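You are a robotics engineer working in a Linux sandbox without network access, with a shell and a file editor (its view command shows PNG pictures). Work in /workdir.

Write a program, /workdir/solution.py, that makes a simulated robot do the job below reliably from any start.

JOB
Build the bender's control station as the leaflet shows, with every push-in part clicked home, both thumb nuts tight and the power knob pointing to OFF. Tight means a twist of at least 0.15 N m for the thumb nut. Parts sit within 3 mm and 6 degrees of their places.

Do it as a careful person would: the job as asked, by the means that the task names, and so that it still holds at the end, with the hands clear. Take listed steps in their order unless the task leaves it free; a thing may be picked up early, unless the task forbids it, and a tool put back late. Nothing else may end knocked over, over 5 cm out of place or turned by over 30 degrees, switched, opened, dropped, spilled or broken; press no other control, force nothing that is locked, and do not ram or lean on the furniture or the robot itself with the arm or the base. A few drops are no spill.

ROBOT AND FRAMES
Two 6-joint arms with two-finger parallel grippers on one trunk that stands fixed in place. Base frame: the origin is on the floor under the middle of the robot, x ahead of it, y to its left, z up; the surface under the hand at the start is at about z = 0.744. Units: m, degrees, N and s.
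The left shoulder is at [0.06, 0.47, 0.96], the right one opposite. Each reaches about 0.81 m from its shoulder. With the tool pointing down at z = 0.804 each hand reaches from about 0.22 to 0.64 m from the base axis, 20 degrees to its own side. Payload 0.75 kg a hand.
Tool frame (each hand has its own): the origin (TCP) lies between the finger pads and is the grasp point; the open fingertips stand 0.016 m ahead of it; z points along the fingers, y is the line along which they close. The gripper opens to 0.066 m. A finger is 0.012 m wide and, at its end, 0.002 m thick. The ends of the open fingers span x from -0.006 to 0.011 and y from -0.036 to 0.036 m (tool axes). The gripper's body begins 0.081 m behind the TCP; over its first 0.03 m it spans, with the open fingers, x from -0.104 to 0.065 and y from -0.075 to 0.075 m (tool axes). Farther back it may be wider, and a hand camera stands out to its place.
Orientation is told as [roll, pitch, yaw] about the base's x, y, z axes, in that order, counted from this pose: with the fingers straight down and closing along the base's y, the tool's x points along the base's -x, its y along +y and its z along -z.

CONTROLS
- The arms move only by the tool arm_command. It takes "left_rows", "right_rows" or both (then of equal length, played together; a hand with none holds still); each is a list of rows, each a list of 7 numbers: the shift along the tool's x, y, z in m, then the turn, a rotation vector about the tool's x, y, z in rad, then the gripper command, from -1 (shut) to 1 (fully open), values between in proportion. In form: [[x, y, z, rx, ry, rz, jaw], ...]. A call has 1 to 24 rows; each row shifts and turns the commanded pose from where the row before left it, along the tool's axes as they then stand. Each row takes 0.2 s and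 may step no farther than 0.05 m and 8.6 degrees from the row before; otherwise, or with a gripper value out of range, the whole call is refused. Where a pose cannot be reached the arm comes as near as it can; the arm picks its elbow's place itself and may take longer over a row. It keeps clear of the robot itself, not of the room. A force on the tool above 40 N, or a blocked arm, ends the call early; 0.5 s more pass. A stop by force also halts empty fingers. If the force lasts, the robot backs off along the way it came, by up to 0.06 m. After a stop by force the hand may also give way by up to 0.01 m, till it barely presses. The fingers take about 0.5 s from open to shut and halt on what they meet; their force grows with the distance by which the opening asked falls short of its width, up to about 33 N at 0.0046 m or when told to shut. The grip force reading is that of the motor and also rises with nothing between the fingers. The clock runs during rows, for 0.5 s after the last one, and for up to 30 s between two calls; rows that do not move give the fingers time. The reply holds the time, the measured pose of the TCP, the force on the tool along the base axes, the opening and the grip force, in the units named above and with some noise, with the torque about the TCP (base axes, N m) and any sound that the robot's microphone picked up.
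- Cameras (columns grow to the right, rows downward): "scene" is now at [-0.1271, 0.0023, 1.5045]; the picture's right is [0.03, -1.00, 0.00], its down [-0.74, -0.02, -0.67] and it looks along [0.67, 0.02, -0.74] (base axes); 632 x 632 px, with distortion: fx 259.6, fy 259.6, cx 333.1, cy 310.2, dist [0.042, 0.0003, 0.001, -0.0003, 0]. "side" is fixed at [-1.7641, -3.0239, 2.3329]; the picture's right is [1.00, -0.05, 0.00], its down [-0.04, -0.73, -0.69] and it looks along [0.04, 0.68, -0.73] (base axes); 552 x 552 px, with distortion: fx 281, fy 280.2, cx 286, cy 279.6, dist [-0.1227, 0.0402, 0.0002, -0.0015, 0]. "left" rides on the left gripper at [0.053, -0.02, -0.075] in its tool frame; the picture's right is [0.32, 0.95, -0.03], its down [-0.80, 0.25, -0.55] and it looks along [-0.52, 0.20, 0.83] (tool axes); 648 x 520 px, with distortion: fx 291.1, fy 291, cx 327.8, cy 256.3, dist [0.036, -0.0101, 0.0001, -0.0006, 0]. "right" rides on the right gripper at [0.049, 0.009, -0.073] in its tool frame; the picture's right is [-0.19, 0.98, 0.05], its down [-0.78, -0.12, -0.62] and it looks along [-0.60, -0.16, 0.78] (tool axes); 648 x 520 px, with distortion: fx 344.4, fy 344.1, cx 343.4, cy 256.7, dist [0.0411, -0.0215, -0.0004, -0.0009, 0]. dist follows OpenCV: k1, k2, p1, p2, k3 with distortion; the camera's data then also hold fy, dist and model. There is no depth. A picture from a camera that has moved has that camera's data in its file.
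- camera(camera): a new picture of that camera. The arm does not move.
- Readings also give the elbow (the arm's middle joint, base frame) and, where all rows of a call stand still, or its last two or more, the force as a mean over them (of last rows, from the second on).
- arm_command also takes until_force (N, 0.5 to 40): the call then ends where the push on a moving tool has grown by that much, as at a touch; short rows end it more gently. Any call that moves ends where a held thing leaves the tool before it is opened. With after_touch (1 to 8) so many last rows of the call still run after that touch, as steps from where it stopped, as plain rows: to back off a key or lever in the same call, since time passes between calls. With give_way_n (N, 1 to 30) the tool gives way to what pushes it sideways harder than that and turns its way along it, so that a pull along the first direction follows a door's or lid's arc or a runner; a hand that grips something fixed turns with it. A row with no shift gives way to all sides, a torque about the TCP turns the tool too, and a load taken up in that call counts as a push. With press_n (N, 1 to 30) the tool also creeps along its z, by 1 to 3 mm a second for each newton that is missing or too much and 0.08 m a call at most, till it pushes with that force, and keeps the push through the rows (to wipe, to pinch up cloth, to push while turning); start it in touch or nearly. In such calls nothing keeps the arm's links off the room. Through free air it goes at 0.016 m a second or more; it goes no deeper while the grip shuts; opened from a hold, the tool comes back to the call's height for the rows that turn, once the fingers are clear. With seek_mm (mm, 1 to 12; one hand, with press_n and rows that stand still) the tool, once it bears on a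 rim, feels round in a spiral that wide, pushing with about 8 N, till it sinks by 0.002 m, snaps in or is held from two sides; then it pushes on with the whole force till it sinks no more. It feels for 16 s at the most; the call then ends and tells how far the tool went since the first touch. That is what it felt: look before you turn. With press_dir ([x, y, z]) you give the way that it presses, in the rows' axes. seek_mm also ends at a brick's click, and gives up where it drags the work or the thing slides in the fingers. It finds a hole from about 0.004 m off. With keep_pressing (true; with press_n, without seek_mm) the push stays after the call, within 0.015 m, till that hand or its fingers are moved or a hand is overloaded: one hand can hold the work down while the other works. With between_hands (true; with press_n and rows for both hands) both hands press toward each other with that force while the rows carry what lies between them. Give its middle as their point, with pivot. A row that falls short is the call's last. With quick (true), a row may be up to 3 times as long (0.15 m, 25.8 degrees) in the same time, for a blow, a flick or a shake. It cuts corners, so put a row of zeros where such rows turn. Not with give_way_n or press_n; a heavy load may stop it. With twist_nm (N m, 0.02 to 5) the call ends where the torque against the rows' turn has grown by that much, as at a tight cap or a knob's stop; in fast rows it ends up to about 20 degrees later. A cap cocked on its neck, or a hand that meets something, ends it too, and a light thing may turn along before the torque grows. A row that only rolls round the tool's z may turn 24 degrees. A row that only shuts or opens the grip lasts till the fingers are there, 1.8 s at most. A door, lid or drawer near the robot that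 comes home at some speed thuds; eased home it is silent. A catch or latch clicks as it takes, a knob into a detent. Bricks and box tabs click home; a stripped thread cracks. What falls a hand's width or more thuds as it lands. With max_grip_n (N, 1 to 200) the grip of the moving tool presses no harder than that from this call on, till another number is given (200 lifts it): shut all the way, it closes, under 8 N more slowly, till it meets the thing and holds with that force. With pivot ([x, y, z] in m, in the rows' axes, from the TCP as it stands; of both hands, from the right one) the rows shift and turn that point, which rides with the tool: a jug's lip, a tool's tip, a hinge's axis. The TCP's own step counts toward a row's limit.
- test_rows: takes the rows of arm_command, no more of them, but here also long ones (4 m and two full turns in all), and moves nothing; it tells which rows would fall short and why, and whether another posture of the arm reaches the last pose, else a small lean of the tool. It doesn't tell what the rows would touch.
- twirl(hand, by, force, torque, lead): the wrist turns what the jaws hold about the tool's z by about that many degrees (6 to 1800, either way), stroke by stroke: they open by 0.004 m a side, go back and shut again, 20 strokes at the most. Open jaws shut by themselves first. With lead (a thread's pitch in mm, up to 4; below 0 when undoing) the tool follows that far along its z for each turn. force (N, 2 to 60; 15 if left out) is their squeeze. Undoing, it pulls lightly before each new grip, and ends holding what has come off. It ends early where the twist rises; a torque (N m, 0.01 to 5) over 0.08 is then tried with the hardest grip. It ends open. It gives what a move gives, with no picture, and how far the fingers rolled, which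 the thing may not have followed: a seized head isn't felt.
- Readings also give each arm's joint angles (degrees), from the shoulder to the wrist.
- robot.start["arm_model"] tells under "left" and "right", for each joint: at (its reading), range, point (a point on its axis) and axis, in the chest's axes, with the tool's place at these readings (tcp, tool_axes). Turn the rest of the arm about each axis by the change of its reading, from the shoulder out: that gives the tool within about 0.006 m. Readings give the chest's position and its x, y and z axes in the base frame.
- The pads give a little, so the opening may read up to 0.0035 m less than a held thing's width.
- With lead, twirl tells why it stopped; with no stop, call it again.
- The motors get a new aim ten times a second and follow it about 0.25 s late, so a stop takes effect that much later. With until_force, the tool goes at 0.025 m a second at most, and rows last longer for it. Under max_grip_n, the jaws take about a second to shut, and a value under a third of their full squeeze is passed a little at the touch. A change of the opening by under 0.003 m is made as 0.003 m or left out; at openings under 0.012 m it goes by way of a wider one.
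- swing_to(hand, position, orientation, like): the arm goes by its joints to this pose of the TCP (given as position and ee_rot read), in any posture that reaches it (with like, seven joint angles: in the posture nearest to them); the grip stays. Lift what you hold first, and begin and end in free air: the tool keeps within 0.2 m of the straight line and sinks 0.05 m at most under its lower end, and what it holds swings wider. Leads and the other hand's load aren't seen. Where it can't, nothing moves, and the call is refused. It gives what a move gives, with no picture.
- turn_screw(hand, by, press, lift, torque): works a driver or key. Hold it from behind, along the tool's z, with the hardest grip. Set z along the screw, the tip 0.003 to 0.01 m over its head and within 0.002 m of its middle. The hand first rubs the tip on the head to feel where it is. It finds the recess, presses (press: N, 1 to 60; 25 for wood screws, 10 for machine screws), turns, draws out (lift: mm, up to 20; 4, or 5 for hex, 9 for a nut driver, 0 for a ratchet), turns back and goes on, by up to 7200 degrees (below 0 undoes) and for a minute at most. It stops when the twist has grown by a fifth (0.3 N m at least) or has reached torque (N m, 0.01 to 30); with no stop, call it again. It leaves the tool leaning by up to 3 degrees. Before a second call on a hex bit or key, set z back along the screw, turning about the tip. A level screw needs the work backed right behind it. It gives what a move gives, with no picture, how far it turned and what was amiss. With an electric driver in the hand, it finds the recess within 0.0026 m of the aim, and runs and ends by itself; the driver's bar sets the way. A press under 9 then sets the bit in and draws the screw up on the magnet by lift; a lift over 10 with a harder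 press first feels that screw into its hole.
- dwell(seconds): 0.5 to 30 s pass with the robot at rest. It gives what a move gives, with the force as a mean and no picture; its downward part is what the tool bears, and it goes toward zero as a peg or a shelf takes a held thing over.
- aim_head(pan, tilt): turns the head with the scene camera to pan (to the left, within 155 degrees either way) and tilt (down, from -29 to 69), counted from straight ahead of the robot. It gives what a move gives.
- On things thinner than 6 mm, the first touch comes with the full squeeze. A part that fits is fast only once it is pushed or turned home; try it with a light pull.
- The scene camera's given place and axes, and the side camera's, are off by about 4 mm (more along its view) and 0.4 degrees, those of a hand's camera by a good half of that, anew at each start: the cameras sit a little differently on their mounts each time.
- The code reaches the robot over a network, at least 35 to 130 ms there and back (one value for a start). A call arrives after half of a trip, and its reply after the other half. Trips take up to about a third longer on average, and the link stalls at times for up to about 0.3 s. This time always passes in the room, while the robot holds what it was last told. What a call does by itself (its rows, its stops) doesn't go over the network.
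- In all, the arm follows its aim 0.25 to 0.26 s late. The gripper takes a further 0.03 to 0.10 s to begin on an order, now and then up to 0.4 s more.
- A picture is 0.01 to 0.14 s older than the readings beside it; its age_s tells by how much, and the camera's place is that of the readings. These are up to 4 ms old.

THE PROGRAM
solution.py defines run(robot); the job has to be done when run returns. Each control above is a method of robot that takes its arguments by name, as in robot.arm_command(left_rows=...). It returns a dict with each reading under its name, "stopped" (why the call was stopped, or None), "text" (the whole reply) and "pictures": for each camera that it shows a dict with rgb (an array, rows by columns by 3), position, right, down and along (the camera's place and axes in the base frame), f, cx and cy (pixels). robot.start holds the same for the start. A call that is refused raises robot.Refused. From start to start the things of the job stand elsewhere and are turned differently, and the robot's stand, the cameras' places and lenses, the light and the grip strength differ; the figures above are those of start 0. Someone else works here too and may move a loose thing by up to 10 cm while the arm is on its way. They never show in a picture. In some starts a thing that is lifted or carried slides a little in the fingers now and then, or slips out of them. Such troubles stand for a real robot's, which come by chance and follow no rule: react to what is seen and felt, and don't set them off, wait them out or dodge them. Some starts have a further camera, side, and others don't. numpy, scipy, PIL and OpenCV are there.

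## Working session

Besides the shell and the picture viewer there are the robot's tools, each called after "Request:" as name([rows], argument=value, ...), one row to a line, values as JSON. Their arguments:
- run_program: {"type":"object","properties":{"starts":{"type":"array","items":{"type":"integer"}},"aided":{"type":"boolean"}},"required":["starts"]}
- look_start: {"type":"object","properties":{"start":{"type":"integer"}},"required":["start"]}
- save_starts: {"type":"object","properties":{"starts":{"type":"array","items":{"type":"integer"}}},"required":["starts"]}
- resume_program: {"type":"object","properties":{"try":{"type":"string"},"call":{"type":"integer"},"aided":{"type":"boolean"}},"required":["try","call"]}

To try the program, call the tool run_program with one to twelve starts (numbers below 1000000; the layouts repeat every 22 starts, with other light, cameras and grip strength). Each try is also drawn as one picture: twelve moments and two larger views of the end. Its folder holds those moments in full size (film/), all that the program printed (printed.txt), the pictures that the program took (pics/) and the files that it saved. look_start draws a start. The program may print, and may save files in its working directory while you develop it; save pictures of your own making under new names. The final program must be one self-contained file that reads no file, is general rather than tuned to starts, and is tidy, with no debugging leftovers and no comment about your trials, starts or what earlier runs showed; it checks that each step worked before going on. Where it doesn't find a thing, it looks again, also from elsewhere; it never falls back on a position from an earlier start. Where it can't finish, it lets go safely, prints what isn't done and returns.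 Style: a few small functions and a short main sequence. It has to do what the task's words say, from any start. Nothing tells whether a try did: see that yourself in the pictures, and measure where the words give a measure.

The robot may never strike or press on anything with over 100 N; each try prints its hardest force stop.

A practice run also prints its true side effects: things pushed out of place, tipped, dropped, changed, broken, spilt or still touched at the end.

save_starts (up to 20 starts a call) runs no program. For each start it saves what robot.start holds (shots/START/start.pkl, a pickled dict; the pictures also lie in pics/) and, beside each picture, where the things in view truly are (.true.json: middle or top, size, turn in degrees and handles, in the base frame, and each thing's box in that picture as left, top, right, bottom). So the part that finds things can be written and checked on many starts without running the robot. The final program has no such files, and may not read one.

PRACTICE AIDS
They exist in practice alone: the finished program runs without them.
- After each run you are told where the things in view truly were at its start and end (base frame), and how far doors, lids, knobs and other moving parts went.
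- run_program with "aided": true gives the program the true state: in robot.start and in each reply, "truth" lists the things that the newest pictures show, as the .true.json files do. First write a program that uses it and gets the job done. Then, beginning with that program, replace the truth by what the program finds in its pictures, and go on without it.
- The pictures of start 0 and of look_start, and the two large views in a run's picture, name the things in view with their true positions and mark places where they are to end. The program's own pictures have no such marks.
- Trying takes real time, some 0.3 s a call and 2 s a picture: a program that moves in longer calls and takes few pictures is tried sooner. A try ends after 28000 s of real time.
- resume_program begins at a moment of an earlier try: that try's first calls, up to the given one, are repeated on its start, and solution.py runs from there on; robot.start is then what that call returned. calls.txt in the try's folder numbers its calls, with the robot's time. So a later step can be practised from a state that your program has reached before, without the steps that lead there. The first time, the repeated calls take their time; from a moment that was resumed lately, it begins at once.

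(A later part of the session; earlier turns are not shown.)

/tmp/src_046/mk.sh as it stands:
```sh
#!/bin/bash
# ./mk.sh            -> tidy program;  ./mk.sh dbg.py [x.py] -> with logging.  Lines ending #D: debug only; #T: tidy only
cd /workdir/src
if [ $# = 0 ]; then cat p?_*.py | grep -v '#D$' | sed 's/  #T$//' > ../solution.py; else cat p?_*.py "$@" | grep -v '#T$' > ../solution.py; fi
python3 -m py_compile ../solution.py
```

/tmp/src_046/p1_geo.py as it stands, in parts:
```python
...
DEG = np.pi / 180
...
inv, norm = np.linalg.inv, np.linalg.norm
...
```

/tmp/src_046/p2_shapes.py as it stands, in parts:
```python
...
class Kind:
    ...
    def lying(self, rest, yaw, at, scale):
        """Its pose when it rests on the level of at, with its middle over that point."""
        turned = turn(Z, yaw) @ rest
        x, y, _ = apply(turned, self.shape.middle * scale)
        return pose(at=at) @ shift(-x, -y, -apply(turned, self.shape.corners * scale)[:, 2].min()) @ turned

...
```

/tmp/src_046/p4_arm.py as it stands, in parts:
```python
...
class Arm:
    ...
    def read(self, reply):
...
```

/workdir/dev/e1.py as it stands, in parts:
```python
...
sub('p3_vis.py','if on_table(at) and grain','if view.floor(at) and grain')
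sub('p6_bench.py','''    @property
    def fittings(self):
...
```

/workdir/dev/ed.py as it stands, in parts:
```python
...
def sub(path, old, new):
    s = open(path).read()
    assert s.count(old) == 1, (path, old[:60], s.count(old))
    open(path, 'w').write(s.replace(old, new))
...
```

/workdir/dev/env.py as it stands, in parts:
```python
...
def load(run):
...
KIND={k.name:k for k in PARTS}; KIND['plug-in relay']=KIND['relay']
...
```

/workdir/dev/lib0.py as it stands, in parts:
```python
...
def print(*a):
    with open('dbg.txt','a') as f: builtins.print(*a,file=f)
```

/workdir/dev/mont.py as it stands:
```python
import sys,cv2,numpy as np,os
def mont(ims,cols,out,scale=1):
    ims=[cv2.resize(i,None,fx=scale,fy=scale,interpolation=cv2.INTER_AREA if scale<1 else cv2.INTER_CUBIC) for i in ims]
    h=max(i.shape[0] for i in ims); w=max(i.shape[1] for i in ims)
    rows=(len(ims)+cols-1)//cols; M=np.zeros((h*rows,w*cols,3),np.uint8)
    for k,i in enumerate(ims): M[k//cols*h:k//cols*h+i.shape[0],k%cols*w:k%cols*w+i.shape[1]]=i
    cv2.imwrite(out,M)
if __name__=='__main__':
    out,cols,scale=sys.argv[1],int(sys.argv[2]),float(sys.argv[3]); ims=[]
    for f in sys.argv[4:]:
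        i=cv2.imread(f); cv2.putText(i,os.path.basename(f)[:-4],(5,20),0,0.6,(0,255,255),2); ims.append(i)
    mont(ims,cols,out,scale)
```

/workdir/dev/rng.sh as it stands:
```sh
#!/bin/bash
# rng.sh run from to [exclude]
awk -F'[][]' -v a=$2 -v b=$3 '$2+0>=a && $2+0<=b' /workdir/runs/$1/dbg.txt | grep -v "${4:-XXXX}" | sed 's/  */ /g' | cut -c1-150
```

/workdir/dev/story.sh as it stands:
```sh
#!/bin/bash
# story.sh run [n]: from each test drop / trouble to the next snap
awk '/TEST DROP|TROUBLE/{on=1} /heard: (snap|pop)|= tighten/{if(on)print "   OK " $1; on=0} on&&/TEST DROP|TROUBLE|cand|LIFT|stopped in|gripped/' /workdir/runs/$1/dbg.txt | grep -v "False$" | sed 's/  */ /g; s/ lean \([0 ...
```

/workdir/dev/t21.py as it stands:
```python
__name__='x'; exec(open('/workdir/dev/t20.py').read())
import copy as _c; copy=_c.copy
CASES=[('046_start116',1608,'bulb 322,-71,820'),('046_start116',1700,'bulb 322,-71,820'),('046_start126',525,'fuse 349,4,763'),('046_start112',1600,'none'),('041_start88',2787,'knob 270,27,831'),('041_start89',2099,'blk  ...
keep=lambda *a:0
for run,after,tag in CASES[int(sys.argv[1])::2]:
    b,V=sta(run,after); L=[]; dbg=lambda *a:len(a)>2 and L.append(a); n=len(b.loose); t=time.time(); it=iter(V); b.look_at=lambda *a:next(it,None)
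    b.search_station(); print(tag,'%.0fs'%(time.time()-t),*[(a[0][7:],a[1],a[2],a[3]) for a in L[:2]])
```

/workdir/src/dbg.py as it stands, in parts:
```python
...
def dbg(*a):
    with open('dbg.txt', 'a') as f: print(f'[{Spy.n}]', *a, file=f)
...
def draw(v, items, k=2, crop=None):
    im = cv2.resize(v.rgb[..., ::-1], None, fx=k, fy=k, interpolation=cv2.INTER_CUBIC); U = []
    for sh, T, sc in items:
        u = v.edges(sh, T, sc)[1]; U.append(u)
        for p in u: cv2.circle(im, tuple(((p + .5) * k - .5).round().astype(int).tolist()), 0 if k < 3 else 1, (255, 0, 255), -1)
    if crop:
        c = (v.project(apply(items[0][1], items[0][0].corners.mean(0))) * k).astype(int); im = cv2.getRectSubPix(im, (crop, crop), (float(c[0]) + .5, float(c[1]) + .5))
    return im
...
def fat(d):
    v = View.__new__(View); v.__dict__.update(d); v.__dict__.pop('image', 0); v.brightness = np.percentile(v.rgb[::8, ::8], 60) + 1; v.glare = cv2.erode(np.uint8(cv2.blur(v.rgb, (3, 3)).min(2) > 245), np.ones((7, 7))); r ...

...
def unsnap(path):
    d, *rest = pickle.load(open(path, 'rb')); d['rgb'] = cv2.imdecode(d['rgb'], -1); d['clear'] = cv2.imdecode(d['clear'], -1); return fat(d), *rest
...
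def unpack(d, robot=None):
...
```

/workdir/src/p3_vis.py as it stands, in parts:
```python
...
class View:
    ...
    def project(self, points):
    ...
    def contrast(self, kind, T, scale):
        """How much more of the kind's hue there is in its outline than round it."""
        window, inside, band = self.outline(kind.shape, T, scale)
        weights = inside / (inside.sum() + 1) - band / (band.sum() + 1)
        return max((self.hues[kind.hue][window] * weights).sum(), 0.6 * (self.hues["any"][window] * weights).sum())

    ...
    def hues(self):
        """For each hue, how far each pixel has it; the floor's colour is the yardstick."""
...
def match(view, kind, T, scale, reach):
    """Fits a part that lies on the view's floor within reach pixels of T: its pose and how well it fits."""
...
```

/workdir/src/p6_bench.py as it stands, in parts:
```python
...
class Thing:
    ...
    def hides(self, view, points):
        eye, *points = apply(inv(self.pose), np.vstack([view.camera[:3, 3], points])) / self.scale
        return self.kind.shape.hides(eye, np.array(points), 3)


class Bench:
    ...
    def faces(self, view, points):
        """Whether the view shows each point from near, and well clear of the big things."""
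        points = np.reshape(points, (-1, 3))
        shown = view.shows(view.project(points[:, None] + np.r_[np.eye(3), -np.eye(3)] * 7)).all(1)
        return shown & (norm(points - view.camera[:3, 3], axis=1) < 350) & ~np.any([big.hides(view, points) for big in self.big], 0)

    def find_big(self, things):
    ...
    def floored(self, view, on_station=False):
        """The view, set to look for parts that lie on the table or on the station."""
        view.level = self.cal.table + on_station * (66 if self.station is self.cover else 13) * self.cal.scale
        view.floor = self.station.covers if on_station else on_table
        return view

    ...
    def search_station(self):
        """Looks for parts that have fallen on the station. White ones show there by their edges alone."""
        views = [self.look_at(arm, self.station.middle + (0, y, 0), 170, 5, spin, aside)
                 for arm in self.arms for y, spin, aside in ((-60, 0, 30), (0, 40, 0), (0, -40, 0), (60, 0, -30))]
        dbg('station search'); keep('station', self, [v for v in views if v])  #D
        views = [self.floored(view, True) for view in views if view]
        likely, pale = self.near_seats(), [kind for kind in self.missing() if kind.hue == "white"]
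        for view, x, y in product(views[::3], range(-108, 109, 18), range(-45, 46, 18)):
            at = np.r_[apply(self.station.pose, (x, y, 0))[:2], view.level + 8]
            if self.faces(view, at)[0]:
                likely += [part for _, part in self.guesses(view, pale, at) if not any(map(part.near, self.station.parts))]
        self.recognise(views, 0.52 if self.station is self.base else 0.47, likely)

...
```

```bash
cd /workdir/dev; for r in "033_start67 821" "035_start84 798" "043_start106 869" "045_start107 982" "045_start113 770" "046_start116 1082" "046_start122 1121" "052_start901 1085" "053_start133 1200"; do set -- $r; echo "== $r"; ./rng.sh $1 $(($2-14)) $(($2+1)) "=====\|check\|>>\|TROUBLE" | cut -c1-100| tail -5; done; python3 - <<'E'
import glob,re,collections
C=collections.Counter()
for f in sorted(glob.glob('/workdir/runs/0[345]*/dbg.txt')):
    for l in open(f):
        if 'LIFT' in l: C[('nut' in l, int(re.findall(r'lean (-?\d+)',l)[0])>3)]+=1
print(C)
E
```

```text
== 033_start67 821
[810] search 4 views ['thumb nut']
[810] cand 0.72 thumb nut [212. 376. 750.] tilt 0 3 True
[810] LIFT thumb nut [212. 376. 750.] left lean 22 [ 22. 17. 143. 16. 41. -168.]
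[819] grip [-0.13 1.51 -0.23 0.05 0.12 0.14] [1.9 1. 2.1]
[820] gripped 25.8 of 25.8 [-0.08 1.43 0.18 0.05 0.22 0.15] N 32.7
== 035_start84 798
[784] wrench 44.1 0.4 [ 0. 0. -1.6] 24.0
[787] LIFT thumb nut [493. 431. 743.] left lean 15 [ 2. 43. 87. 11. 62. -152.]
[796] grip [ 0.19 0.12 -0.44 0. 0.08 0.25] [1.7 0.5 1.9]
[797] gripped 24.7 of 24.7 [ 0.32 0.26 -0.05 -0.1 0.08 0.25] N 32.9
== 043_start106 869
[865] grip [ 0.07 -0.76 0.57 -0.09 -0.04 -0.09] [ 0.2 -1.3 1.8]
[866] gripped 24.8 of 24.7 [ 0.03 -0.63 0.61 0.33 -0.04 0.02] N 32.6
[867] lifted thumb nut [-0.5 -0.2 -3.5]
[868] held thumb nut 0.54 0.58 [ 0.29 -0.2 -0.01] [-0.32 0. 1.02 0.01 0.02 -0.01] 24.8
== 045_start107 982
[971] LIFT thumb nut [ 471. -140. 756.] right lean 0 [38. 49. 70. 2. 62. 24.]
[980] grip [-0.34 -0.75 -0.21 -0.07 -0.09 -0.07] [1.4 1.1 1.1]
[981] gripped 23.2 of 23.5 [-0.37 -1.05 0.18 0.12 -0.1 0.02] N 32.8
[982] lifted thumb nut [-0.2 -0.8 0.2]
== 045_start113 770
[757] measure cover right (220, 5, -70, -20) score 0.84 [ 0.11 0.32 -0.22 -0.02 -0.11 -0.08] scale 1
[757] LIFT thumb nut [412. 226. 749.] left lean 0 [ 36. 35. 100. -1. 49. 37.]
[768] grip [ 0.28 -0.14 0.07 0.03 0.11 0.15] [ 0.2 -1.1 1.5]
[769] gripped 25.1 of 25.2 [ 0.02 -0.05 0.16 -0.06 -0.08 0.15] N 32.8
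[770] lifted thumb nut [-1.7 1. -0.4]
== 046_start116 1082
[1080] grip [-0.67 -0.15 0.18 0.06 0.04 -0.21] [-2.8 0.9 0.9]
[1081] gripped 22.6 of 23.0 [-0.47 -0.25 0.57 0.06 0.15 -0.12] N 32.5
[1082] lifted thumb nut [ 2.9 -2.2 1.1]
== 046_start122 1121
[1108] LIFT thumb nut [478. 0. 757.] right lean 15 [49. 62. 45. -0. 59. -9.]
[1119] grip [ 0.19 0.25 0.86 0.05 0.01 -0.22] [-5.8 -6.2 2. ]
[1120] gripped 24.6 of 24.7 [-1.19 -0.11 0.48 0.06 -0.39 -0.2 ] N 33.0
[1121] lifted thumb nut [ 0.3 0.8 -0.4]
== 052_start901 1085
[1071] LIFT thumb nut [389. 236. 739.] left lean 15 [33. 40. 94. 6. 60. 25.]
[1081] grip [ 0.02 0.63 0.19 0.03 0.14 -0.15] [ 1.4 -0.6 2.5]
[1082] gripped 22.9 of 23.3 [-0.46 0.55 0.79 0.03 0.04 -0.16] N 33.6
[1083] lifted thumb nut [ 2.1 -2. -3.3]
[1084] held thumb nut 0.65 0.65 [-0.05 0.04 -0.02] [-0.02 0.03 -0.05 0. -0.01 -0.02] 22.9
== 053_start133 1200
[1186] LIFT thumb nut [ 382. -165. 749.] right lean 0 [ 41. 36. 98. 4. 50. -119.]
[1196] grip [ 0.15 0.8 0.38 -0.18 -0.13 0.16] [-0.8 -1.9 2.4]
[1197] gripped 25.7 of 25.9 [-0.28 -0.51 0.46 0.21 -0.22 0.08] N 33.0
[1198] lifted thumb nut [-1.2 -0.8 -3.8]
[1199] held thumb nut 0.54 0.55 [-0.62 0.04 -0. ] [-1.05 -0.03 0.65 0.01 -0.01 0.01] 25.7
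Counter({(False, False): 1018, (False, True): 550, (True, False): 181, (True, True): 116})
```

```bash
cd /workdir/dev; cat > e.py <<'E'
from ed import *
sub('p6_bench.py','''        return shown & (norm(points - view.camera[:3, 3], axis=1) < 350) & ~np.any([big.hides(view, points) for big in self.big], 0)
''','''        hidden = np.any([big.hides(view, points) for big in self.big if view.floor is on_table], 0)
        return shown & ~hidden & (norm(points - view.camera[:3, 3], axis=1) < 350)
''')
sub('p6_bench.py','else 0.47, likely','else 0.445, likely')
E
python3 e.py; sed -i "s/^CASES=\[('046_start116',1608,'bulb 322,-71,820'),/CASES=[('053_start132',1363,'cap in seat'),('053_start116',1900,'bulb 309,-29'),('046_start116',1608,'bulb 322,-71,820'),/" t21.py; (python3 t21.py 0 & python3 t21.py 1; wait) | sed 's/array//g' | cut -c1-90; cd ../src; ./mk.sh dbg.py
```

```text
bulb 309,-29 20s ('0.45', 'pilot bulb', ([309., -27., 819.]), 'tilt 88') ('0.44', 'pilot b
bulb 322,-71,820 17s ('0.48', 'pilot bulb', ([321., -69., 820.]), 'tilt 90')
none 27s
blk 309,-30,829 7s ('0.61', 'black button cap', ([307., -30., 828.]), 'tilt 26')
lens 353,18,827 2s ('0.72', 'lamp lens', ([352.,  17., 829.]), 'tilt 1')
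nut 343,76,819 4s ('0.75', 'thumb nut', ([346.,  74., 819.]), 'tilt 1')
g 294,-5,761 10s ('0.59', 'green contact block', ([293.,  -1., 762.]), 'tilt 84')
g 305,0,771 9s ('0.56', 'green contact block', ([304.,  -1., 773.]), 'tilt 93')
none 9s
none 42s ('0.49', 'fuse carrier', ([351., -77., 772.]), 'tilt 8') ('0.48', 'fuse carrier',
cap in seat 4s ('0.68', 'green button cap', ([297.,  23., 824.]), 'tilt 1')
bulb 322,-71,820 20s ('0.49', 'pilot bulb', ([321., -69., 820.]), 'tilt 91')
fuse 349,4,763 45s ('0.62', 'fuse carrier', ([349.,   4., 763.]), 'tilt 79') ('0.49', 'fus
knob 270,27,831 34s
blk 285,-25,815 8s ('0.65', 'black button cap', ([285., -25., 816.]), 'tilt 35')
bulb 348,-32,824 15s ('0.54', 'pilot bulb', ([349., -32., 823.]), 'tilt 3')
stop 294,-71,828 4s ('0.69', 'stop button cap', ([293., -71., 832.]), 'tilt 19')
bulb 348,72,810 17s ('0.61', 'pilot bulb', ([347.,  72., 810.]), 'tilt 4') ('0.46', 'pilot
relay 343,26,780 10s ('0.74', 'relay', ([342.,  22., 783.]), 'tilt 0') ('0.45', 'relay', (
none 4s
```

Request:
run_program(starts=[136,137,138,139,140,141,142,143,144,145,146,147])

```text
start 136: the program ran to its end; ended at 2731 s after 1562 calls; force stops 0; side effects: none; picture: runs/054_start136/film.png
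truly, at the start (base frame, m): control station base middle [0.472, 0.18, 0.785], turned -69.0 degrees; control station cover middle [0.583, 0.371, 0.784], turned -83.0 degrees; plug-in relay middle [0.673, 0.154, 0.769], turned -97.0 degrees; plug-in relay middle [0.636, 0.01, 0.769], turned -80.0 degrees; fuse carrier middle [0.539, -0.038, 0.763], turned -98.0 degrees; fuse carrier middle [0.382, 0.313, 0.763], turned 66.0 degrees; fuse carrier middle [0.45, 0.516, 0.763], turned 146.0 degrees; green contact block middle [0.389, -0.106, 0.766], turned -57.0 degrees; green contact block middle [0.477, -0.099, 0.766], turned -72.0 degrees; red contact block middle [0.391, -0.012, 0.766], turned -95.0 degrees; green button cap middle [0.493, -0.138, 0.758], turned -30.0 degrees; black button cap middle [0.714, -0.189, 0.758], turned -85.0 degrees; stop button cap middle [0.459, -0.215, 0.763], turned -98.0 degrees; power knob middle [0.593, -0.115, 0.762], turned -56.0 degrees; lamp lens middle [0.624, -0.066, 0.759], turned -89.0 degrees; thumb nut middle [0.332, 0.307, 0.755], turned -72.0 degrees
truly, at the end (base frame, m): control station base middle [0.317, 0.005, 0.785], turned -85.0 degrees; control station cover middle [0.317, 0.006, 0.79], turned -85.0 degrees; green button cap middle [0.292, 0.027, 0.827], turned -114.0 degrees; black button cap middle [0.297, -0.02, 0.827], turned -112.0 degrees; stop button cap middle [0.301, -0.066, 0.832], turned 176.0 degrees; power knob middle [0.29, 0.073, 0.831], turned -84.0 degrees; lamp lens middle [0.352, 0.009, 0.831], turned 17.0 degrees; thumb nut middle [0.341, 0.112, 0.823], turned 121.0 degrees; thumb nut middle [0.359, -0.095, 0.823], turned 15.0 degrees
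The control station is built.

start 137: the program ran to its end; ended at 2725 s after 1655 calls; force stops 0; side effects: none; picture: runs/054_start137/film.png
truly, at the start (base frame, m): control station base middle [0.574, -0.019, 0.769], turned -105.0 degrees; control station cover middle [0.629, 0.256, 0.768], turned -104.0 degrees; plug-in relay middle [0.595, -0.187, 0.754], turned -102.0 degrees; plug-in relay middle [0.395, -0.238, 0.754], turned 6.0 degrees; fuse carrier middle [0.443, -0.258, 0.749], turned -52.0 degrees; fuse carrier middle [0.356, -0.073, 0.749], turned 71.0 degrees; fuse carrier middle [0.419, 0.326, 0.749], turned -115.0 degrees; green contact block middle [0.529, -0.242, 0.752], turned 70.0 degrees; green contact block middle [0.697, -0.296, 0.752], turned -113.0 degrees; red contact block middle [0.584, -0.29, 0.752], turned -170.0 degrees; green button cap middle [0.389, -0.369, 0.744], turned -110.0 degrees; black button cap middle [0.54, -0.332, 0.744], turned -124.0 degrees; stop button cap middle [0.64, -0.352, 0.749], turned -138.0 degrees; power knob middle [0.484, -0.305, 0.748], turned -89.0 degrees; pilot bulb middle [0.411, 0.379, 0.744], turned -124.0 degrees; lamp lens middle [0.521, -0.173, 0.745], turned -115.0 degrees
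truly, at the end (base frame, m): control station base middle [0.331, -0.001, 0.769], turned -89.0 degrees; control station cover middle [0.331, -0.002, 0.774], turned -89.0 degrees; green button cap middle [0.309, 0.019, 0.808], turned 176.0 degrees; black button cap middle [0.31, -0.024, 0.808], turned -135.0 degrees; stop button cap middle [0.311, -0.068, 0.813], turned -3.0 degrees; power knob middle [0.309, 0.063, 0.812], turned -89.0 degrees; lamp lens middle [0.364, -0.001, 0.812], turned 7.0 degrees; thumb nut middle [0.364, -0.098, 0.805], turned -1.0 degrees; thumb nut middle [0.359, 0.096, 0.805], turned -18.0 degrees
The control station is built.

start 138: the program ran to its end; ended at 2290 s after 1304 calls; force stops 0; side effects: none; picture: runs/054_start138/film.png
truly, at the start (base frame, m): control station base middle [0.455, -0.076, 0.785], turned -108.0 degrees; control station cover middle [0.666, 0.202, 0.784], turned -97.0 degrees; plug-in relay middle [0.619, -0.266, 0.771], turned -136.0 degrees; plug-in relay middle [0.428, -0.289, 0.771], turned 130.0 degrees; fuse carrier middle [0.497, 0.289, 0.765], turned -46.0 degrees; fuse carrier middle [0.494, -0.3, 0.765], turned -122.0 degrees; fuse carrier middle [0.366, -0.267, 0.765], turned 122.0 degrees; green contact block middle [0.481, -0.343, 0.768], turned 78.0 degrees; green contact block middle [0.616, -0.36, 0.768], turned 140.0 degrees; red contact block middle [0.563, -0.225, 0.768], turned -81.0 degrees; green button cap middle [0.255, -0.426, 0.761], turned -77.0 degrees; black button cap middle [0.543, -0.474, 0.761], turned -78.0 degrees; stop button cap middle [0.622, -0.416, 0.765], turned -69.0 degrees; power knob middle [0.525, -0.392, 0.764], turned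 -107.0 degrees; pilot bulb middle [0.418, 0.114, 0.76], turned -88.0 degrees; lamp lens middle [0.514, -0.26, 0.761], turned -66.0 degrees
truly, at the end (base frame, m): control station base middle [0.314, -0.002, 0.785], turned -93.0 degrees; control station cover middle [0.314, -0.003, 0.79], turned -93.0 degrees; green button cap middle [0.294, 0.02, 0.824], turned -152.0 degrees; black button cap middle [0.292, -0.023, 0.824], turned -65.0 degrees; stop button cap middle [0.29, -0.067, 0.829], turned -100.0 degrees; power knob middle [0.298, 0.063, 0.828], turned -93.0 degrees; lamp lens middle [0.347, -0.004, 0.828], turned -102.0 degrees; thumb nut middle [0.34, -0.1, 0.821], turned 63.0 degrees; thumb nut middle [0.35, 0.093, 0.821], turned -51.0 degrees
The control station is built.

start 139: the program ran to its end; ended at 2348 s after 1384 calls; force stops 0; side effects: none; picture: runs/054_start139/film.png
truly, at the start (base frame, m): control station base middle [0.473, -0.016, 0.77], turned -52.0 degrees; control station cover middle [0.613, 0.244, 0.768], turned -80.0 degrees; plug-in relay middle [0.284, -0.174, 0.755], turned -158.0 degrees; plug-in relay middle [0.346, -0.202, 0.755], turned -41.0 degrees; fuse carrier middle [0.317, -0.342, 0.75], turned -20.0 degrees; fuse carrier middle [0.432, -0.344, 0.75], turned -28.0 degrees; fuse carrier middle [0.563, -0.32, 0.75], turned -72.0 degrees; green contact block middle [0.597, -0.216, 0.752], turned -1.0 degrees; green contact block middle [0.544, -0.436, 0.752], turned 73.0 degrees; red contact block middle [0.54, -0.271, 0.752], turned -129.0 degrees; green button cap middle [0.396, -0.431, 0.745], turned -140.0 degrees; black button cap middle [0.485, -0.266, 0.745], turned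 -126.0 degrees; stop button cap middle [0.473, -0.202, 0.75], turned -123.0 degrees; power knob middle [0.664, -0.264, 0.749], turned -106.0 degrees; pilot bulb middle [0.485, 0.286, 0.744], turned -116.0 degrees; lamp lens middle [0.474, 0.328, 0.746], turned -131.0 degrees
truly, at the end (base frame, m): control station base middle [0.314, -0.005, 0.77], turned -86.0 degrees; control station cover middle [0.314, -0.006, 0.774], turned -86.0 degrees; green button cap middle [0.291, 0.014, 0.809], turned 13.0 degrees; black button cap middle [0.295, -0.029, 0.809], turned 13.0 degrees; stop button cap middle [0.298, -0.073, 0.814], turned 62.0 degrees; power knob middle [0.289, 0.058, 0.813], turned -84.0 degrees; lamp lens middle [0.347, -0.003, 0.813], turned -173.0 degrees; thumb nut middle [0.352, -0.1, 0.806], turned 84.0 degrees; thumb nut middle [0.337, 0.094, 0.806], turned 20.0 degrees
The control station is built.

start 140: the program ran to its end; ended at 2385 s after 1399 calls; force stops 0; side effects: none; picture: runs/054_start140/film.png
truly, at the start (base frame, m): control station base middle [0.422, 0.071, 0.77], turned -107.0 degrees; control station cover middle [0.568, 0.329, 0.769], turned -79.0 degrees; plug-in relay middle [0.665, -0.159, 0.756], turned -87.0 degrees; plug-in relay middle [0.532, -0.164, 0.756], turned -151.0 degrees; fuse carrier middle [0.579, -0.077, 0.75], turned -100.0 degrees; fuse carrier middle [0.361, -0.143, 0.75], turned 105.0 degrees; fuse carrier middle [0.599, -0.14, 0.75], turned -36.0 degrees; green contact block middle [0.378, -0.077, 0.753], turned -110.0 degrees; green contact block middle [0.356, 0.426, 0.753], turned -85.0 degrees; red contact block middle [0.515, -0.277, 0.753], turned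 145.0 degrees; green button cap middle [0.674, -0.316, 0.746], turned -102.0 degrees; black button cap middle [0.438, -0.298, 0.746], turned -103.0 degrees; stop button cap middle [0.672, -0.208, 0.75], turned -63.0 degrees; power knob middle [0.612, -0.207, 0.749], turned -99.0 degrees; pilot bulb middle [0.395, 0.351, 0.745], turned -82.0 degrees; lamp lens middle [0.382, -0.198, 0.746], turned -96.0 degrees
truly, at the end (base frame, m): control station base middle [0.309, 0.046, 0.77], turned -88.0 degrees; control station cover middle [0.31, 0.046, 0.775], turned -88.0 degrees; green button cap middle [0.287, 0.067, 0.81], turned 35.0 degrees; black button cap middle [0.289, 0.023, 0.81], turned 36.0 degrees; stop button cap middle [0.291, -0.021, 0.815], turned 119.0 degrees; power knob middle [0.287, 0.111, 0.814], turned -87.0 degrees; lamp lens middle [0.343, 0.047, 0.814], turned 134.0 degrees; thumb nut middle [0.337, 0.145, 0.807], turned -91.0 degrees; thumb nut middle [0.344, -0.05, 0.807], turned 29.0 degrees
The control station is built.

start 141: the program ran to its end; ended at 2321 s after 1325 calls; force stops 0; side effects: none; picture: runs/054_start141/film.png
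truly, at the start (base frame, m): control station base middle [0.561, 0.054, 0.783], turned -73.0 degrees; control station cover middle [0.645, 0.352, 0.782], turned -77.0 degrees; plug-in relay middle [0.609, -0.097, 0.768], turned -85.0 degrees; plug-in relay middle [0.488, -0.1, 0.768], turned 159.0 degrees; fuse carrier middle [0.336, -0.03, 0.763], turned 107.0 degrees; fuse carrier middle [0.681, -0.195, 0.763], turned -38.0 degrees; fuse carrier middle [0.527, -0.23, 0.763], turned -122.0 degrees; green contact block middle [0.52, -0.152, 0.766], turned 113.0 degrees; green contact block middle [0.559, -0.116, 0.766], turned -65.0 degrees; red contact block middle [0.404, -0.201, 0.766], turned -133.0 degrees; green button cap middle [0.43, 0.3, 0.758], turned -69.0 degrees; black button cap middle [0.477, -0.265, 0.758], turned -119.0 degrees; stop button cap middle [0.698, -0.352, 0.763], turned -85.0 degrees; power knob middle [0.6, -0.238, 0.762], turned -137.0 degrees; pilot bulb middle [0.394, 0.347, 0.757], turned -93.0 degrees; lamp lens middle [0.345, 0.116, 0.759], turned -90.0 degrees
truly, at the end (base frame, m): control station base middle [0.316, -0.01, 0.783], turned -86.0 degrees; control station cover middle [0.316, -0.01, 0.788], turned -86.0 degrees; green button cap middle [0.293, 0.01, 0.822], turned -79.0 degrees; black button cap middle [0.296, -0.034, 0.822], turned 80.0 degrees; stop button cap middle [0.299, -0.077, 0.827], turned -127.0 degrees; power knob middle [0.292, 0.054, 0.826], turned -87.0 degrees; lamp lens middle [0.349, -0.008, 0.826], turned -43.0 degrees; thumb nut middle [0.341, 0.09, 0.819], turned -34.0 degrees; thumb nut middle [0.354, -0.105, 0.819], turned 41.0 degrees
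The control station is built.

start 142: the program ran to its end; ended at 2445 s after 1435 calls; force stops 0; side effects: none; picture: runs/054_start142/film.png
truly, at the start (base frame, m): control station base middle [0.493, 0.076, 0.78], turned -85.0 degrees; control station cover middle [0.64, 0.391, 0.779], turned -72.0 degrees; plug-in relay middle [0.376, -0.153, 0.765], turned 172.0 degrees; plug-in relay middle [0.344, -0.075, 0.765], turned 20.0 degrees; fuse carrier middle [0.371, 0.027, 0.76], turned -82.0 degrees; fuse carrier middle [0.537, -0.116, 0.76], turned -61.0 degrees; fuse carrier middle [0.631, -0.114, 0.76], turned -24.0 degrees; green contact block middle [0.61, -0.02, 0.763], turned -10.0 degrees; green contact block middle [0.574, -0.251, 0.763], turned 90.0 degrees; red contact block middle [0.455, -0.126, 0.763], turned -33.0 degrees; green button cap middle [0.426, -0.232, 0.756], turned -76.0 degrees; black button cap middle [0.534, -0.191, 0.756], turned -106.0 degrees; stop button cap middle [0.646, -0.213, 0.76], turned -104.0 degrees; power knob middle [0.657, -0.301, 0.759], turned -60.0 degrees; pilot bulb middle [0.447, 0.266, 0.755], turned -88.0 degrees; lamp lens middle [0.438, 0.351, 0.756], turned -86.0 degrees
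truly, at the end (base frame, m): control station base middle [0.308, -0.033, 0.78], turned -88.0 degrees; control station cover middle [0.308, -0.033, 0.784], turned -88.0 degrees; green button cap middle [0.286, -0.013, 0.819], turned 122.0 degrees; black button cap middle [0.288, -0.056, 0.819], turned 34.0 degrees; stop button cap middle [0.29, -0.099, 0.823], turned -27.0 degrees; power knob middle [0.286, 0.03, 0.822], turned -87.0 degrees; lamp lens middle [0.34, -0.032, 0.822], turned 8.0 degrees; thumb nut middle [0.334, 0.063, 0.815], turned 7.0 degrees; thumb nut middle [0.342, -0.127, 0.815], turned 153.0 degrees
The control station is built.

start 143: the program ran to its end; ended at 2738 s after 1633 calls; force stops 2, the hardest at 42 N; side effects: none; picture: runs/054_start143/film.png
truly, at the start (base frame, m): control station base middle [0.512, 0.067, 0.784], turned -71.0 degrees; control station cover middle [0.556, 0.345, 0.783], turned -103.0 degrees; plug-in relay middle [0.53, -0.239, 0.77], turned -162.0 degrees; plug-in relay middle [0.39, -0.078, 0.77], turned -5.0 degrees; fuse carrier middle [0.629, -0.178, 0.764], turned 157.0 degrees; fuse carrier middle [0.439, 0.358, 0.764], turned 167.0 degrees; fuse carrier middle [0.557, -0.115, 0.764], turned 53.0 degrees; green contact block middle [0.514, -0.149, 0.767], turned 107.0 degrees; green contact block middle [0.57, -0.174, 0.767], turned 101.0 degrees; red contact block middle [0.39, -0.177, 0.767], turned -77.0 degrees; green button cap middle [0.547, -0.359, 0.76], turned -112.0 degrees; black button cap middle [0.352, 0.421, 0.76], turned -75.0 degrees; stop button cap middle [0.614, -0.336, 0.764], turned -105.0 degrees; power knob middle [0.489, -0.263, 0.764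], turned -138.0 degrees; pilot bulb middle [0.506, -0.11, 0.759], turned -56.0 degrees; lamp lens middle [0.384, 0.271, 0.761], turned -42.0 degrees
truly, at the end (base frame, m): control station base middle [0.303, 0.005, 0.784], turned -87.0 degrees; control station cover middle [0.303, 0.004, 0.788], turned -87.0 degrees; plug-in relay middle [0.328, 0.062, 0.78], turned 93.0 degrees; plug-in relay middle [0.331, 0.023, 0.78], turned 95.0 degrees; fuse carrier middle [0.333, -0.011, 0.775], turned 92.0 degrees; green contact block middle [0.28, -0.018, 0.778], turned 94.0 degrees; green button cap middle [0.282, 0.024, 0.821], turned -155.0 degrees; black button cap middle [0.284, -0.018, 0.821], turned 122.0 degrees; stop button cap middle [0.287, -0.059, 0.826], turned 122.0 degrees; power knob middle [0.281, 0.066, 0.825], turned -87.0 degrees; lamp lens middle [0.335, 0.006, 0.825], turned 171.0 degrees; thumb nut middle [0.327, 0.099, 0.818], turned -1.0 degrees; thumb nut middle [0.338, -0.087, 0.818], turned 66.0 degrees
The control station is built.

start 144: the program ran to its end; ended at 3693 s after 2069 calls; force stops 0; side effects: none; picture: runs/054_start144/film.png
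truly, at the start (base frame, m): control station base middle [0.528, 0.019, 0.787], turned -62.0 degrees; control station cover middle [0.622, 0.376, 0.786], turned -88.0 degrees; plug-in relay middle [0.68, -0.095, 0.771], turned -67.0 degrees; plug-in relay middle [0.668, -0.179, 0.771], turned -84.0 degrees; fuse carrier middle [0.542, -0.221, 0.766], turned 112.0 degrees; fuse carrier middle [0.484, -0.164, 0.766], turned -46.0 degrees; fuse carrier middle [0.526, 0.326, 0.766], turned -167.0 degrees; green contact block middle [0.467, 0.416, 0.769], turned 123.0 degrees; green contact block middle [0.624, -0.225, 0.769], turned -116.0 degrees; red contact block middle [0.618, -0.178, 0.769], turned 49.0 degrees; green button cap middle [0.486, -0.254, 0.761], turned -83.0 degrees; black button cap middle [0.35, -0.273, 0.761], turned -113.0 degrees; stop button cap middle [0.373, -0.148, 0.766], turned -45.0 degrees; power knob middle [0.568, -0.157, 0.765], turned -101.0 degrees; pilot bulb middle [0.732, -0.32, 0.76], turned -111.0 degrees; lamp lens middle [0.615, -0.265, 0.762], turned -76.0 degrees
truly, at the end (base frame, m): control station base middle [0.319, 0.036, 0.787], turned -81.0 degrees; control station cover middle [0.319, 0.036, 0.792], turned -81.0 degrees; green button cap middle [0.293, 0.055, 0.829], turned 19.0 degrees; black button cap middle [0.3, 0.009, 0.829], turned -74.0 degrees; stop button cap middle [0.307, -0.037, 0.834], turned 83.0 degrees; power knob middle [0.288, 0.101, 0.833], turned -81.0 degrees; lamp lens middle [0.354, 0.041, 0.833], turned 36.0 degrees; thumb nut middle [0.367, -0.061, 0.825], turned 34.0 degrees; thumb nut middle [0.336, 0.143, 0.825], turned -36.0 degrees
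The control station is built.

start 145: the program ran to its end; ended at 2313 s after 1336 calls; force stops 0; side effects: none; picture: runs/054_start145/film.png
truly, at the start (base frame, m): control station base middle [0.559, -0.007, 0.769], turned -88.0 degrees; control station cover middle [0.61, 0.307, 0.768], turned -98.0 degrees; plug-in relay middle [0.454, -0.459, 0.755], turned 159.0 degrees; plug-in relay middle [0.351, -0.267, 0.755], turned -166.0 degrees; fuse carrier middle [0.455, -0.319, 0.749], turned 83.0 degrees; fuse carrier middle [0.488, -0.258, 0.749], turned -50.0 degrees; fuse carrier middle [0.47, 0.299, 0.749], turned 156.0 degrees; green contact block middle [0.609, -0.272, 0.752], turned 88.0 degrees; green contact block middle [0.623, -0.223, 0.752], turned -8.0 degrees; red contact block middle [0.642, -0.342, 0.752], turned -41.0 degrees; green button cap middle [0.339, -0.421, 0.745], turned -129.0 degrees; black button cap middle [0.489, -0.157, 0.745], turned -97.0 degrees; stop button cap middle [0.542, -0.231, 0.749], turned -103.0 degrees; power knob middle [0.361, -0.102, 0.748], turned -97.0 degrees; pilot bulb middle [0.363, -0.354, 0.744], turned -83.0 degrees; lamp lens middle [0.425, 0.314, 0.746], turned -88.0 degrees
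truly, at the end (base frame, m): control station base middle [0.309, 0.003, 0.769], turned -86.0 degrees; control station cover middle [0.309, 0.003, 0.774], turned -87.0 degrees; green button cap middle [0.287, 0.023, 0.808], turned -140.0 degrees; black button cap middle [0.29, -0.02, 0.808], turned 41.0 degrees; stop button cap middle [0.292, -0.063, 0.812], turned 169.0 degrees; power knob middle [0.286, 0.066, 0.811], turned -87.0 degrees; lamp lens middle [0.342, 0.005, 0.811], turned 144.0 degrees; thumb nut middle [0.345, -0.09, 0.804], turned 78.0 degrees; thumb nut middle [0.334, 0.1, 0.804], turned -64.0 degrees
The control station is built.

start 146: the program ran to its end; ended at 2246 s after 1273 calls; force stops 0; side effects: none; picture: runs/054_start146/film.png
truly, at the start (base frame, m): control station base middle [0.533, -0.057, 0.776], turned -81.0 degrees; control station cover middle [0.608, 0.261, 0.775], turned -89.0 degrees; plug-in relay middle [0.664, -0.228, 0.76], turned -42.0 degrees; plug-in relay middle [0.616, -0.304, 0.76], turned -64.0 degrees; fuse carrier middle [0.626, -0.391, 0.754], turned 32.0 degrees; fuse carrier middle [0.533, -0.344, 0.754], turned -81.0 degrees; fuse carrier middle [0.609, -0.242, 0.754], turned -29.0 degrees; green contact block middle [0.523, -0.298, 0.757], turned -88.0 degrees; green contact block middle [0.34, -0.382, 0.757], turned 64.0 degrees; red contact block middle [0.379, -0.269, 0.757], turned 89.0 degrees; green button cap middle [0.423, -0.313, 0.749], turned -51.0 degrees; black button cap middle [0.379, 0.056, 0.749], turned -72.0 degrees; stop button cap middle [0.717, -0.311, 0.754], turned -128.0 degrees; power knob middle [0.562, -0.406, 0.753], turned -101.0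 degrees; pilot bulb middle [0.452, -0.412, 0.748], turned -67.0 degrees; lamp lens middle [0.425, 0.18, 0.75], turned -66.0 degrees
truly, at the end (base frame, m): control station base middle [0.318, 0.0, 0.776], turned -84.0 degrees; control station cover middle [0.318, 0.0, 0.781], turned -84.0 degrees; green button cap middle [0.292, 0.021, 0.82], turned 135.0 degrees; black button cap middle [0.297, -0.027, 0.82], turned 144.0 degrees; stop button cap middle [0.301, -0.075, 0.825], turned -48.0 degrees; power knob middle [0.289, 0.069, 0.824], turned -84.0 degrees; lamp lens middle [0.354, 0.003, 0.824], turned -166.0 degrees; thumb nut middle [0.363, -0.103, 0.816], turned 40.0 degrees; thumb nut middle [0.341, 0.11, 0.816], turned -44.0 degrees
The control station is built.

start 147: the program ran to its end; ended at 4300 s after 2356 calls; force stops 0; side effects: none; picture: runs/054_start147/film.png
truly, at the start (base frame, m): control station base middle [0.479, -0.065, 0.773], turned -96.0 degrees; control station cover middle [0.629, 0.202, 0.772], turned -77.0 degrees; plug-in relay middle [0.566, -0.224, 0.758], turned -57.0 degrees; plug-in relay middle [0.497, -0.309, 0.758], turned -18.0 degrees; fuse carrier middle [0.485, -0.221, 0.753], turned -136.0 degrees; fuse carrier middle [0.42, -0.203, 0.753], turned -93.0 degrees; fuse carrier middle [0.274, -0.252, 0.753], turned 107.0 degrees; green contact block middle [0.559, -0.343, 0.756], turned -76.0 degrees; green contact block middle [0.462, -0.263, 0.756], turned 77.0 degrees; red contact block middle [0.35, -0.26, 0.756], turned -89.0 degrees; green button cap middle [0.447, -0.375, 0.748], turned -142.0 degrees; black button cap middle [0.5, 0.269, 0.748], turned -108.0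 degrees; stop button cap middle [0.643, -0.323, 0.753], turned -119.0 degrees; power knob middle [0.617, -0.377, 0.752], turned -124.0 degrees; pilot bulb middle [0.361, 0.216, 0.747], turned -105.0 degrees; lamp lens middle [0.338, -0.336, 0.749], turned -107.0 degrees
truly, at the end (base frame, m): control station base middle [0.312, -0.004, 0.773], turned -90.0 degrees; control station cover middle [0.313, -0.004, 0.778], turned -90.0 degrees; green button cap middle [0.447, -0.375, 0.748], turned -142.0 degrees; black button cap middle [0.5, 0.269, 0.748], turned -108.0 degrees; stop button cap middle [0.643, -0.323, 0.753], turned -119.0 degrees; power knob middle [0.55, -0.325, 0.754], turned -125.0 degrees; lamp lens middle [0.346, -0.004, 0.817], turned -15.0 degrees; thumb nut middle [0.343, -0.102, 0.81], turned 168.0 degrees; thumb nut middle [0.344, 0.095, 0.81], turned 97.0 degrees
Stopped, as the power knob is not where it was. Not done: power knob, green button cap, black button cap, stop button cap
```

```bash
cd /workdir/dev; rm -rf ../runs/*/pics; for s in 136 137 143 144 147; do echo "== $s"; ./story.sh 054_start$s 40; done; grep -h -B3 "stopped in" ../runs/054_start143/dbg.txt | grep -B3 "force" | sed 's/  */ /g' | cut -c1-150 | head -12
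```

```text
== 136
[1034] ! right hand is caught;[1034] ! thumb nut lost;[1069] cand 0.51 thumb nut [393 11 756.] tilt 0 2;[1069] LIFT thumb nut [393 11 756.] left l15;[1080] gripped 24.8 of 24.9 ;[1099] LIFT thumb nut [469 22 756.] right l15;[1112] gripped 24.8 of 25.0 ;[1130] LIFT thumb nut [ 529 -195 756.] right l0;[1142] gripped 24.1 of 25.0 ; OK [1170];
== 137
[1371] ! pilot bulb lost;[1404] cand 0.71 pilot bulb [454 462 740.] tilt 90 5;[1404] LIFT pilot bulb [454 462 740.] left l37;[1414] gripped 10.7 of 12.1 ;[1432] LIFT pilot bulb [470 421 744.] left l0;[1444] gripped 10.5 of 12.1 ; OK [1465];
== 143
[1289] ! pilot bulb does not go in;[1309] LIFT pilot bulb [ 572 -430 759.] right l0;[1322] gripped 10.1 of 11.6 ;[1386] >> stopped in row 4 (right hand): the force on the tool passed ; OK [1410];
== 144
[676] ! relay lost;[704] cand 0.61 relay [504 120 760.] tilt 90 4;[732] cand 0.47 fuse carrier [346 13 777.] tilt 6 8;[732] cand 0.47 fuse carrier [343 13 779.] tilt 5 8;[732] cand 0.47 fuse carrier [359 -7 772.] tilt 13 8;[732] cand 0.47 fuse carrier [354 17 773.] tilt 10 8;[732] cand 0.45 fuse carrier [346 6 777.] tilt 11 8;[732] cand 0.45 fuse carrier [347 4 774.] tilt 9 8;[732] cand 0.45 fuse carrier [356 -5 775.] tilt 9 8;[732] cand 0.44 fuse carrier [324 45 780.] tilt 8 8;[732] cand 0.44 fuse carrier [292 90 776.] tilt 4 6;[732] cand 0.44 fuse carrier [358 -6 776.] tilt 12 8;[732] cand 0.43 fuse carrier [334 16 781.] tilt 8 8;[732] cand 0.43 fuse carrier [323 57 776.] tilt 9 8;[732] cand 0.43 fuse carrier [348 3 773.] tilt 13 8;[732] cand 0.42 fuse carrier [323 61 777.] tilt 13 8;[732] cand 0.42 fuse carrier [340 37 776.] tilt 10 8;[732] cand 0.42 fuse carrier [353 -21 776.] tilt 3 8;[917] cand 0.48 fuse carrier [354 16 771.] tilt 16 8;[917] cand 0.46 fuse carrier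 [328 6 774.] tilt 15 8;[917] cand 0.46 fuse carrier [357 -8 774.] tilt 15 8;[917] cand 0.46 fuse carrier [345 14 778.] tilt 17 8;[917] cand 0.46 fuse carrier [358 -6 777.] tilt 15 8;[917] cand 0.46 fuse carrier [349 3 771.] tilt 13 8;[917] cand 0.45 fuse carrier [323 38 775.] tilt 8 8;[917] cand 0.45 fuse carrier [358 -8 777.] tilt 12 8;[917] cand 0.45 fuse carrier [328 10 773.] tilt 11 8;[917] cand 0.44 fuse carrier [322 59 779.] tilt 5 8;[917] cand 0.43 fuse carrier [342 39 778.] tilt 16 8;[917] cand 0.43 fuse carrier [356 -6 776.] tilt 12 8;[917] cand 0.43 fuse carrier [291 89 779.] tilt 15 6;[1054] cand 0.47 fuse carrier [345 13 778.] tilt 9 8;[1054] cand 0.47 fuse carrier [345 16 777.] tilt 10 8;[1054] cand 0.47 fuse carrier [353 16 774.] tilt 12 8;[1054] cand 0.45 fuse carrier [349 4 775.] tilt 11 8;[1054] cand 0.45 fuse carrier [357 -6 775.] tilt 11 8;[1054] cand 0.44 fuse carrier [324 45 779.] tilt 9 8;[1054] cand 0.43 fuse carrier [291 88 780.] tilt 11 6;[1054] cand 0.42 fuse carrier [291 89 780.] tilt 10 6;[1054] cand 0.42 fuse carrier [333 19 779.] tilt 7 8;
== 147
[1187] ! power knob lost;[1225] cand 0.50 power knob [ 550 -327 753.] tilt 180 4;[1225] LIFT power knob [ 550 -327 753.] right l30;[1229] ! power knob lost;[1252] cand 0.51 power knob [ 550 -327 753.] tilt 180 3;[1252] LIFT power knob [ 550 -327 753.] right l30;[1257] ! power knob lost;[1280] cand 0.47 power knob [ 549 -327 753.] tilt 180 3;[1280] cand 0.47 power knob [ 546 -323 753.] tilt 180 4;[1280] cand 0.47 power knob [ 550 -327 753.] tilt 0 3;[1280] cand 0.47 power knob [ 543 -324 753.] tilt 0 4;[1280] cand 0.44 power knob [ 545 -324 751.] tilt 54 4;[1280] cand 0.44 power knob [ 548 -325 751.] tilt 54 3;[1280] cand 0.44 power knob [ 549 -327 753.] tilt 59 3;[1280] cand 0.44 power knob [ 547 -324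 753.] tilt 59 3;[1280] cand 0.43 power knob [ 548 -323 751.] tilt 49 5;[1488] cand 0.47 power knob [ 549 -327 753.] tilt 180 3;[1488] cand 0.47 power knob [ 546 -323 753.] tilt 180 4;[1488] cand 0.47 power knob [ 550 -327 753.] tilt 0 3;[1488] cand 0.47 power knob [ 543 -324 753.] tilt 0 4;[1488] cand 0.44 power knob [ 545 -324 751.] tilt 54 4;[1488] cand 0.44 power knob [ 548 -325 751.] tilt 54 3;[1488] cand 0.44 power knob [ 549 -327 753.] tilt 59 3;[1488] cand 0.44 power knob [ 547 -324 753.] tilt 59 3;[1488] cand 0.43 power knob [ 548 -323 751.] tilt 49 5;[1617] cand 0.50 power knob [ 549 -327 753.] tilt 180 4;[1617] LIFT power knob [ 549 -327 753.] right l30;[1622] ! power knob lost;[1645] cand 0.47 power knob [ 546 -323 753.] tilt 180 4;[1645] cand 0.47 power knob [ 550 -327 753.] tilt 180 3;[1645] cand 0.47 power knob [ 544 -324 753.] tilt 0 4;[1645] cand 0.47 power knob [ 550 -328 753.] tilt 0 3;[1645] cand 0.45 power knob [ 548 -326 751.] tilt 54 4;[1645] cand 0.44 power knob [ 548 -322 751.] tilt 49 4;[1645] cand 0.44 power knob [ 550 -327 753.] tilt 59 3;[1645] cand 0.44 power knob [ 546 -324 751.] tilt 54 4;[1843] cand 0.47 power knob [ 546 -323 753.] tilt 180 4;[1843] cand 0.47 power knob [ 550 -327 753.] tilt 180 3;[1843] cand 0.47 power knob [ 544 -324 753.] tilt 0 4;[1843] cand 0.47 power knob [ 550 -328 753.] tilt 0 3;
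[1285] press 16 [ 0.06 0.05 -0.08] [ 1.3 2.07 22.15]
[1286] press 20 [ 0.21 0.13 -0.2 ] [ 3.11 5.23 29.79]
[1287] press 24 [ 0.21 0.13 -0.2 ] [ 2.04 4.12 31.02]
[1288] >> stopped in row 4 (right hand): the force on the tool passed its limit at 40 N (the readings are from after the stop); the commanded pose is 
--
[1383] press 16 [-0.19 0.47 -0.26] [ 1.02 1.63 20.02]
[1384] press 20 [-0.03 0.63 -0.37] [ 2.77 5.98 29.37]
[1385] press 24 [ 0.01 0.62 -0.38] [-0.83 -1.05 31.88]
[1386] >> stopped in row 4 (right hand): the force on the tool passed its limit at 42 N (the readings are from after the stop); the commanded pose is 
```

```bash
cd /workdir/dev; grep "knob" ../runs/054_start147/dbg.txt | grep "cand\|check" | head -4 | cut -c1-90; ./rng.sh 054_start143 1195 1412 "check\|watch\|grip \|=====" | cut -c1-90 | awk '/press/{p=$0;next} {if(p)print p; p=""; print}' | grep -v "held" | head -60; cat > t40.py <<'E'
exec(open('/workdir/dev/env.py').read())
import copy as _c,re; copy=_c.copy
ims=[]
d,V=pickle.load(open('/workdir/runs/054_start147/search1225.pkl','rb')); b=unpack(d); V=[b.floored(fat(v)) for v in V]; at=np.array([550,-327,753.]); V=[v for v in V if b.faces(v,at)[0]]
v,*r=unsnap('/workdir/runs/054_start147/e1229_check.pkl'); V.append(b.floored(v)); H=[]
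k=KIND['power knob']; T0=k.lying(np.eye(4),-125*DEG,(550,-327,b.cal.table),b.cal.scale)
for v in V:
    T,s=match(v,k,T0,b.cal.scale,8); print('%.2f %.2f'%(s,v.contrast(k,T,b.cal.scale)),v.brightness)
    c=tuple(map(float,v.project(at))); ims.append(draw(v,[(k.shape,T,b.cal.scale)],2,220)); H.append(cv2.resize(cv2.getRectSubPix(np.uint8(np.dstack([v.hues['black']*255]*3)),(110,110),c),(220,220)))
mont(ims+H,len(ims),'/tmp/m.png')
E
python3 t40.py
```

```text
[308]   cand 0.63 power knob [ 614. -377.  753.] tilt 0 3 True
[1187]  check power knob 0.01 [-1.96  3.28  0.   -0.    0.    0.65]
[1225]   cand 0.50 power knob [ 550. -327.  753.] tilt 180 4 True
[1229]  check power knob 0.32 [-3.43  3.62  0.    0.    0.    0.35]
[1199] press 24 [ 0.45 0.34 -0.38] [ 3.51 6.78 33.93]
[1212] gauge [-0. -0. 0.] 2.33
[1218] land 2 [ 0.18 -0.15] 4.5 -> [0.44 0.93] sunk 2.7 -6.5 1.0 [0.4 2.7 2.3]
[1224] press 24 [-0. 0.16 -0.01] [ 5.13 9.56 33.13]
[1235] gauge [-0.1 -0. -0. ] 2.20
[1238] land 0 [0.54 0.17] 3.1 -> [0.56 0.95] sunk -0.9 -3.5 1.6 [ 0.5 -1.2 8. ]
[1242] press 16 [1.14 1.79 7.18] [ 0.21 0.4 21.58]
[1253] gauge [-0. -0. 0.] 2.11
[1257] land 0 [ 0.21 -0.5 ] 2.6 -> [1.21 0.91] sunk 4.7 -6.5 1.6 [2.3 2.3 1.8]
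[1263] press 24 [ 0.11 0.13 -0.35] [ 0.72 0.4 32.61]
[1274] gauge [0.04 0. 0. ] 2.16
[1281] land 3 [-0.33 0.42] 3.1 -> [-0.24 0.91] sunk 3.4 -6.5 0.4 [-1.2 1.2 2.5]
[1287] press 24 [ 0.21 0.13 -0.2 ] [ 2.04 4.12 31.02]
[1288] >> stopped in row 4 (right hand): the force on the tool passed its limit at 40 N (t
[1288] press 28 [ 0.16 0.05 -0.02] [ 4.8 5.87 38.58]
[1289] TROUBLE the pilot bulb does not go in
[1304] put [ 1.17 0.65 1.08 0.21 -0.21 0.03] [-7.1 -0.4 5.4]
[1309] LIFT pilot bulb [ 572. -430. 759.] right lean 0 [ 5. 46. 73. -2. 59. 2.]
[1322] gripped 10.1 of 11.6 [ 2.54 -0.45 2.1 0.14 0.38 0.02] N 32.7
[1323] lifted pilot bulb [ 0.8 -0.2 -2.2]
[1333] gauge [-0.01 -0. -0. ] 2.32
[1336] land 0 [-0.26 0.65] 3.9 -> [0.36 0.58] sunk 3.0 -3.5 1.1 [ 0.9 -0.3 1.6]
[1342] press 24 [ 0.44 -0.06 -0.06] [ 3.39 6.06 33.93]
[1353] gauge [-0. -0. 0.] 2.17
[1356] land 0 [-0.14 0.42] 0.5 -> [0.79 0.16] sunk 2.6 -3.5 1.2 [-2.4 -4. 1.6]
[1362] press 24 [ 0.57 0.12 -0.12] [ 2.95 5.16 35.01]
[1373] gauge [-0.39 0.62 0. ] 1.99
[1379] land 2 [-0.01 0.3 ] 2.3 -> [0.25 1.49] sunk 3.5 -6.5 0.5 [0. 2. 1.2]
[1385] press 24 [ 0.01 0.62 -0.38] [-0.83 -1.05 31.88]
[1386] >> stopped in row 4 (right hand): the force on the tool passed its limit at 42 N (t
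[1386] press 28 [-0.19 0.52 -0.18] [ 2.39 2.82 39.05]
[1398] gauge [ 0.37 -0.62 0. ] 1.83
[1406] land 4 [-0.75 -0.49] 4.1 -> [0.6 0.41] sunk 5.4 -6.5 1.2 [-2.5 -5.6 2.9]
[1409] press 12 [0.88 0.72 0.79] [-0.52 -0.37 17.14]
[1410] >> heard: snap
0.49 0.65 167.0
0.42 0.60 164.0
0.45 0.57 162.0
0.55 0.61 180.0
0.33 0.45 198.0
```

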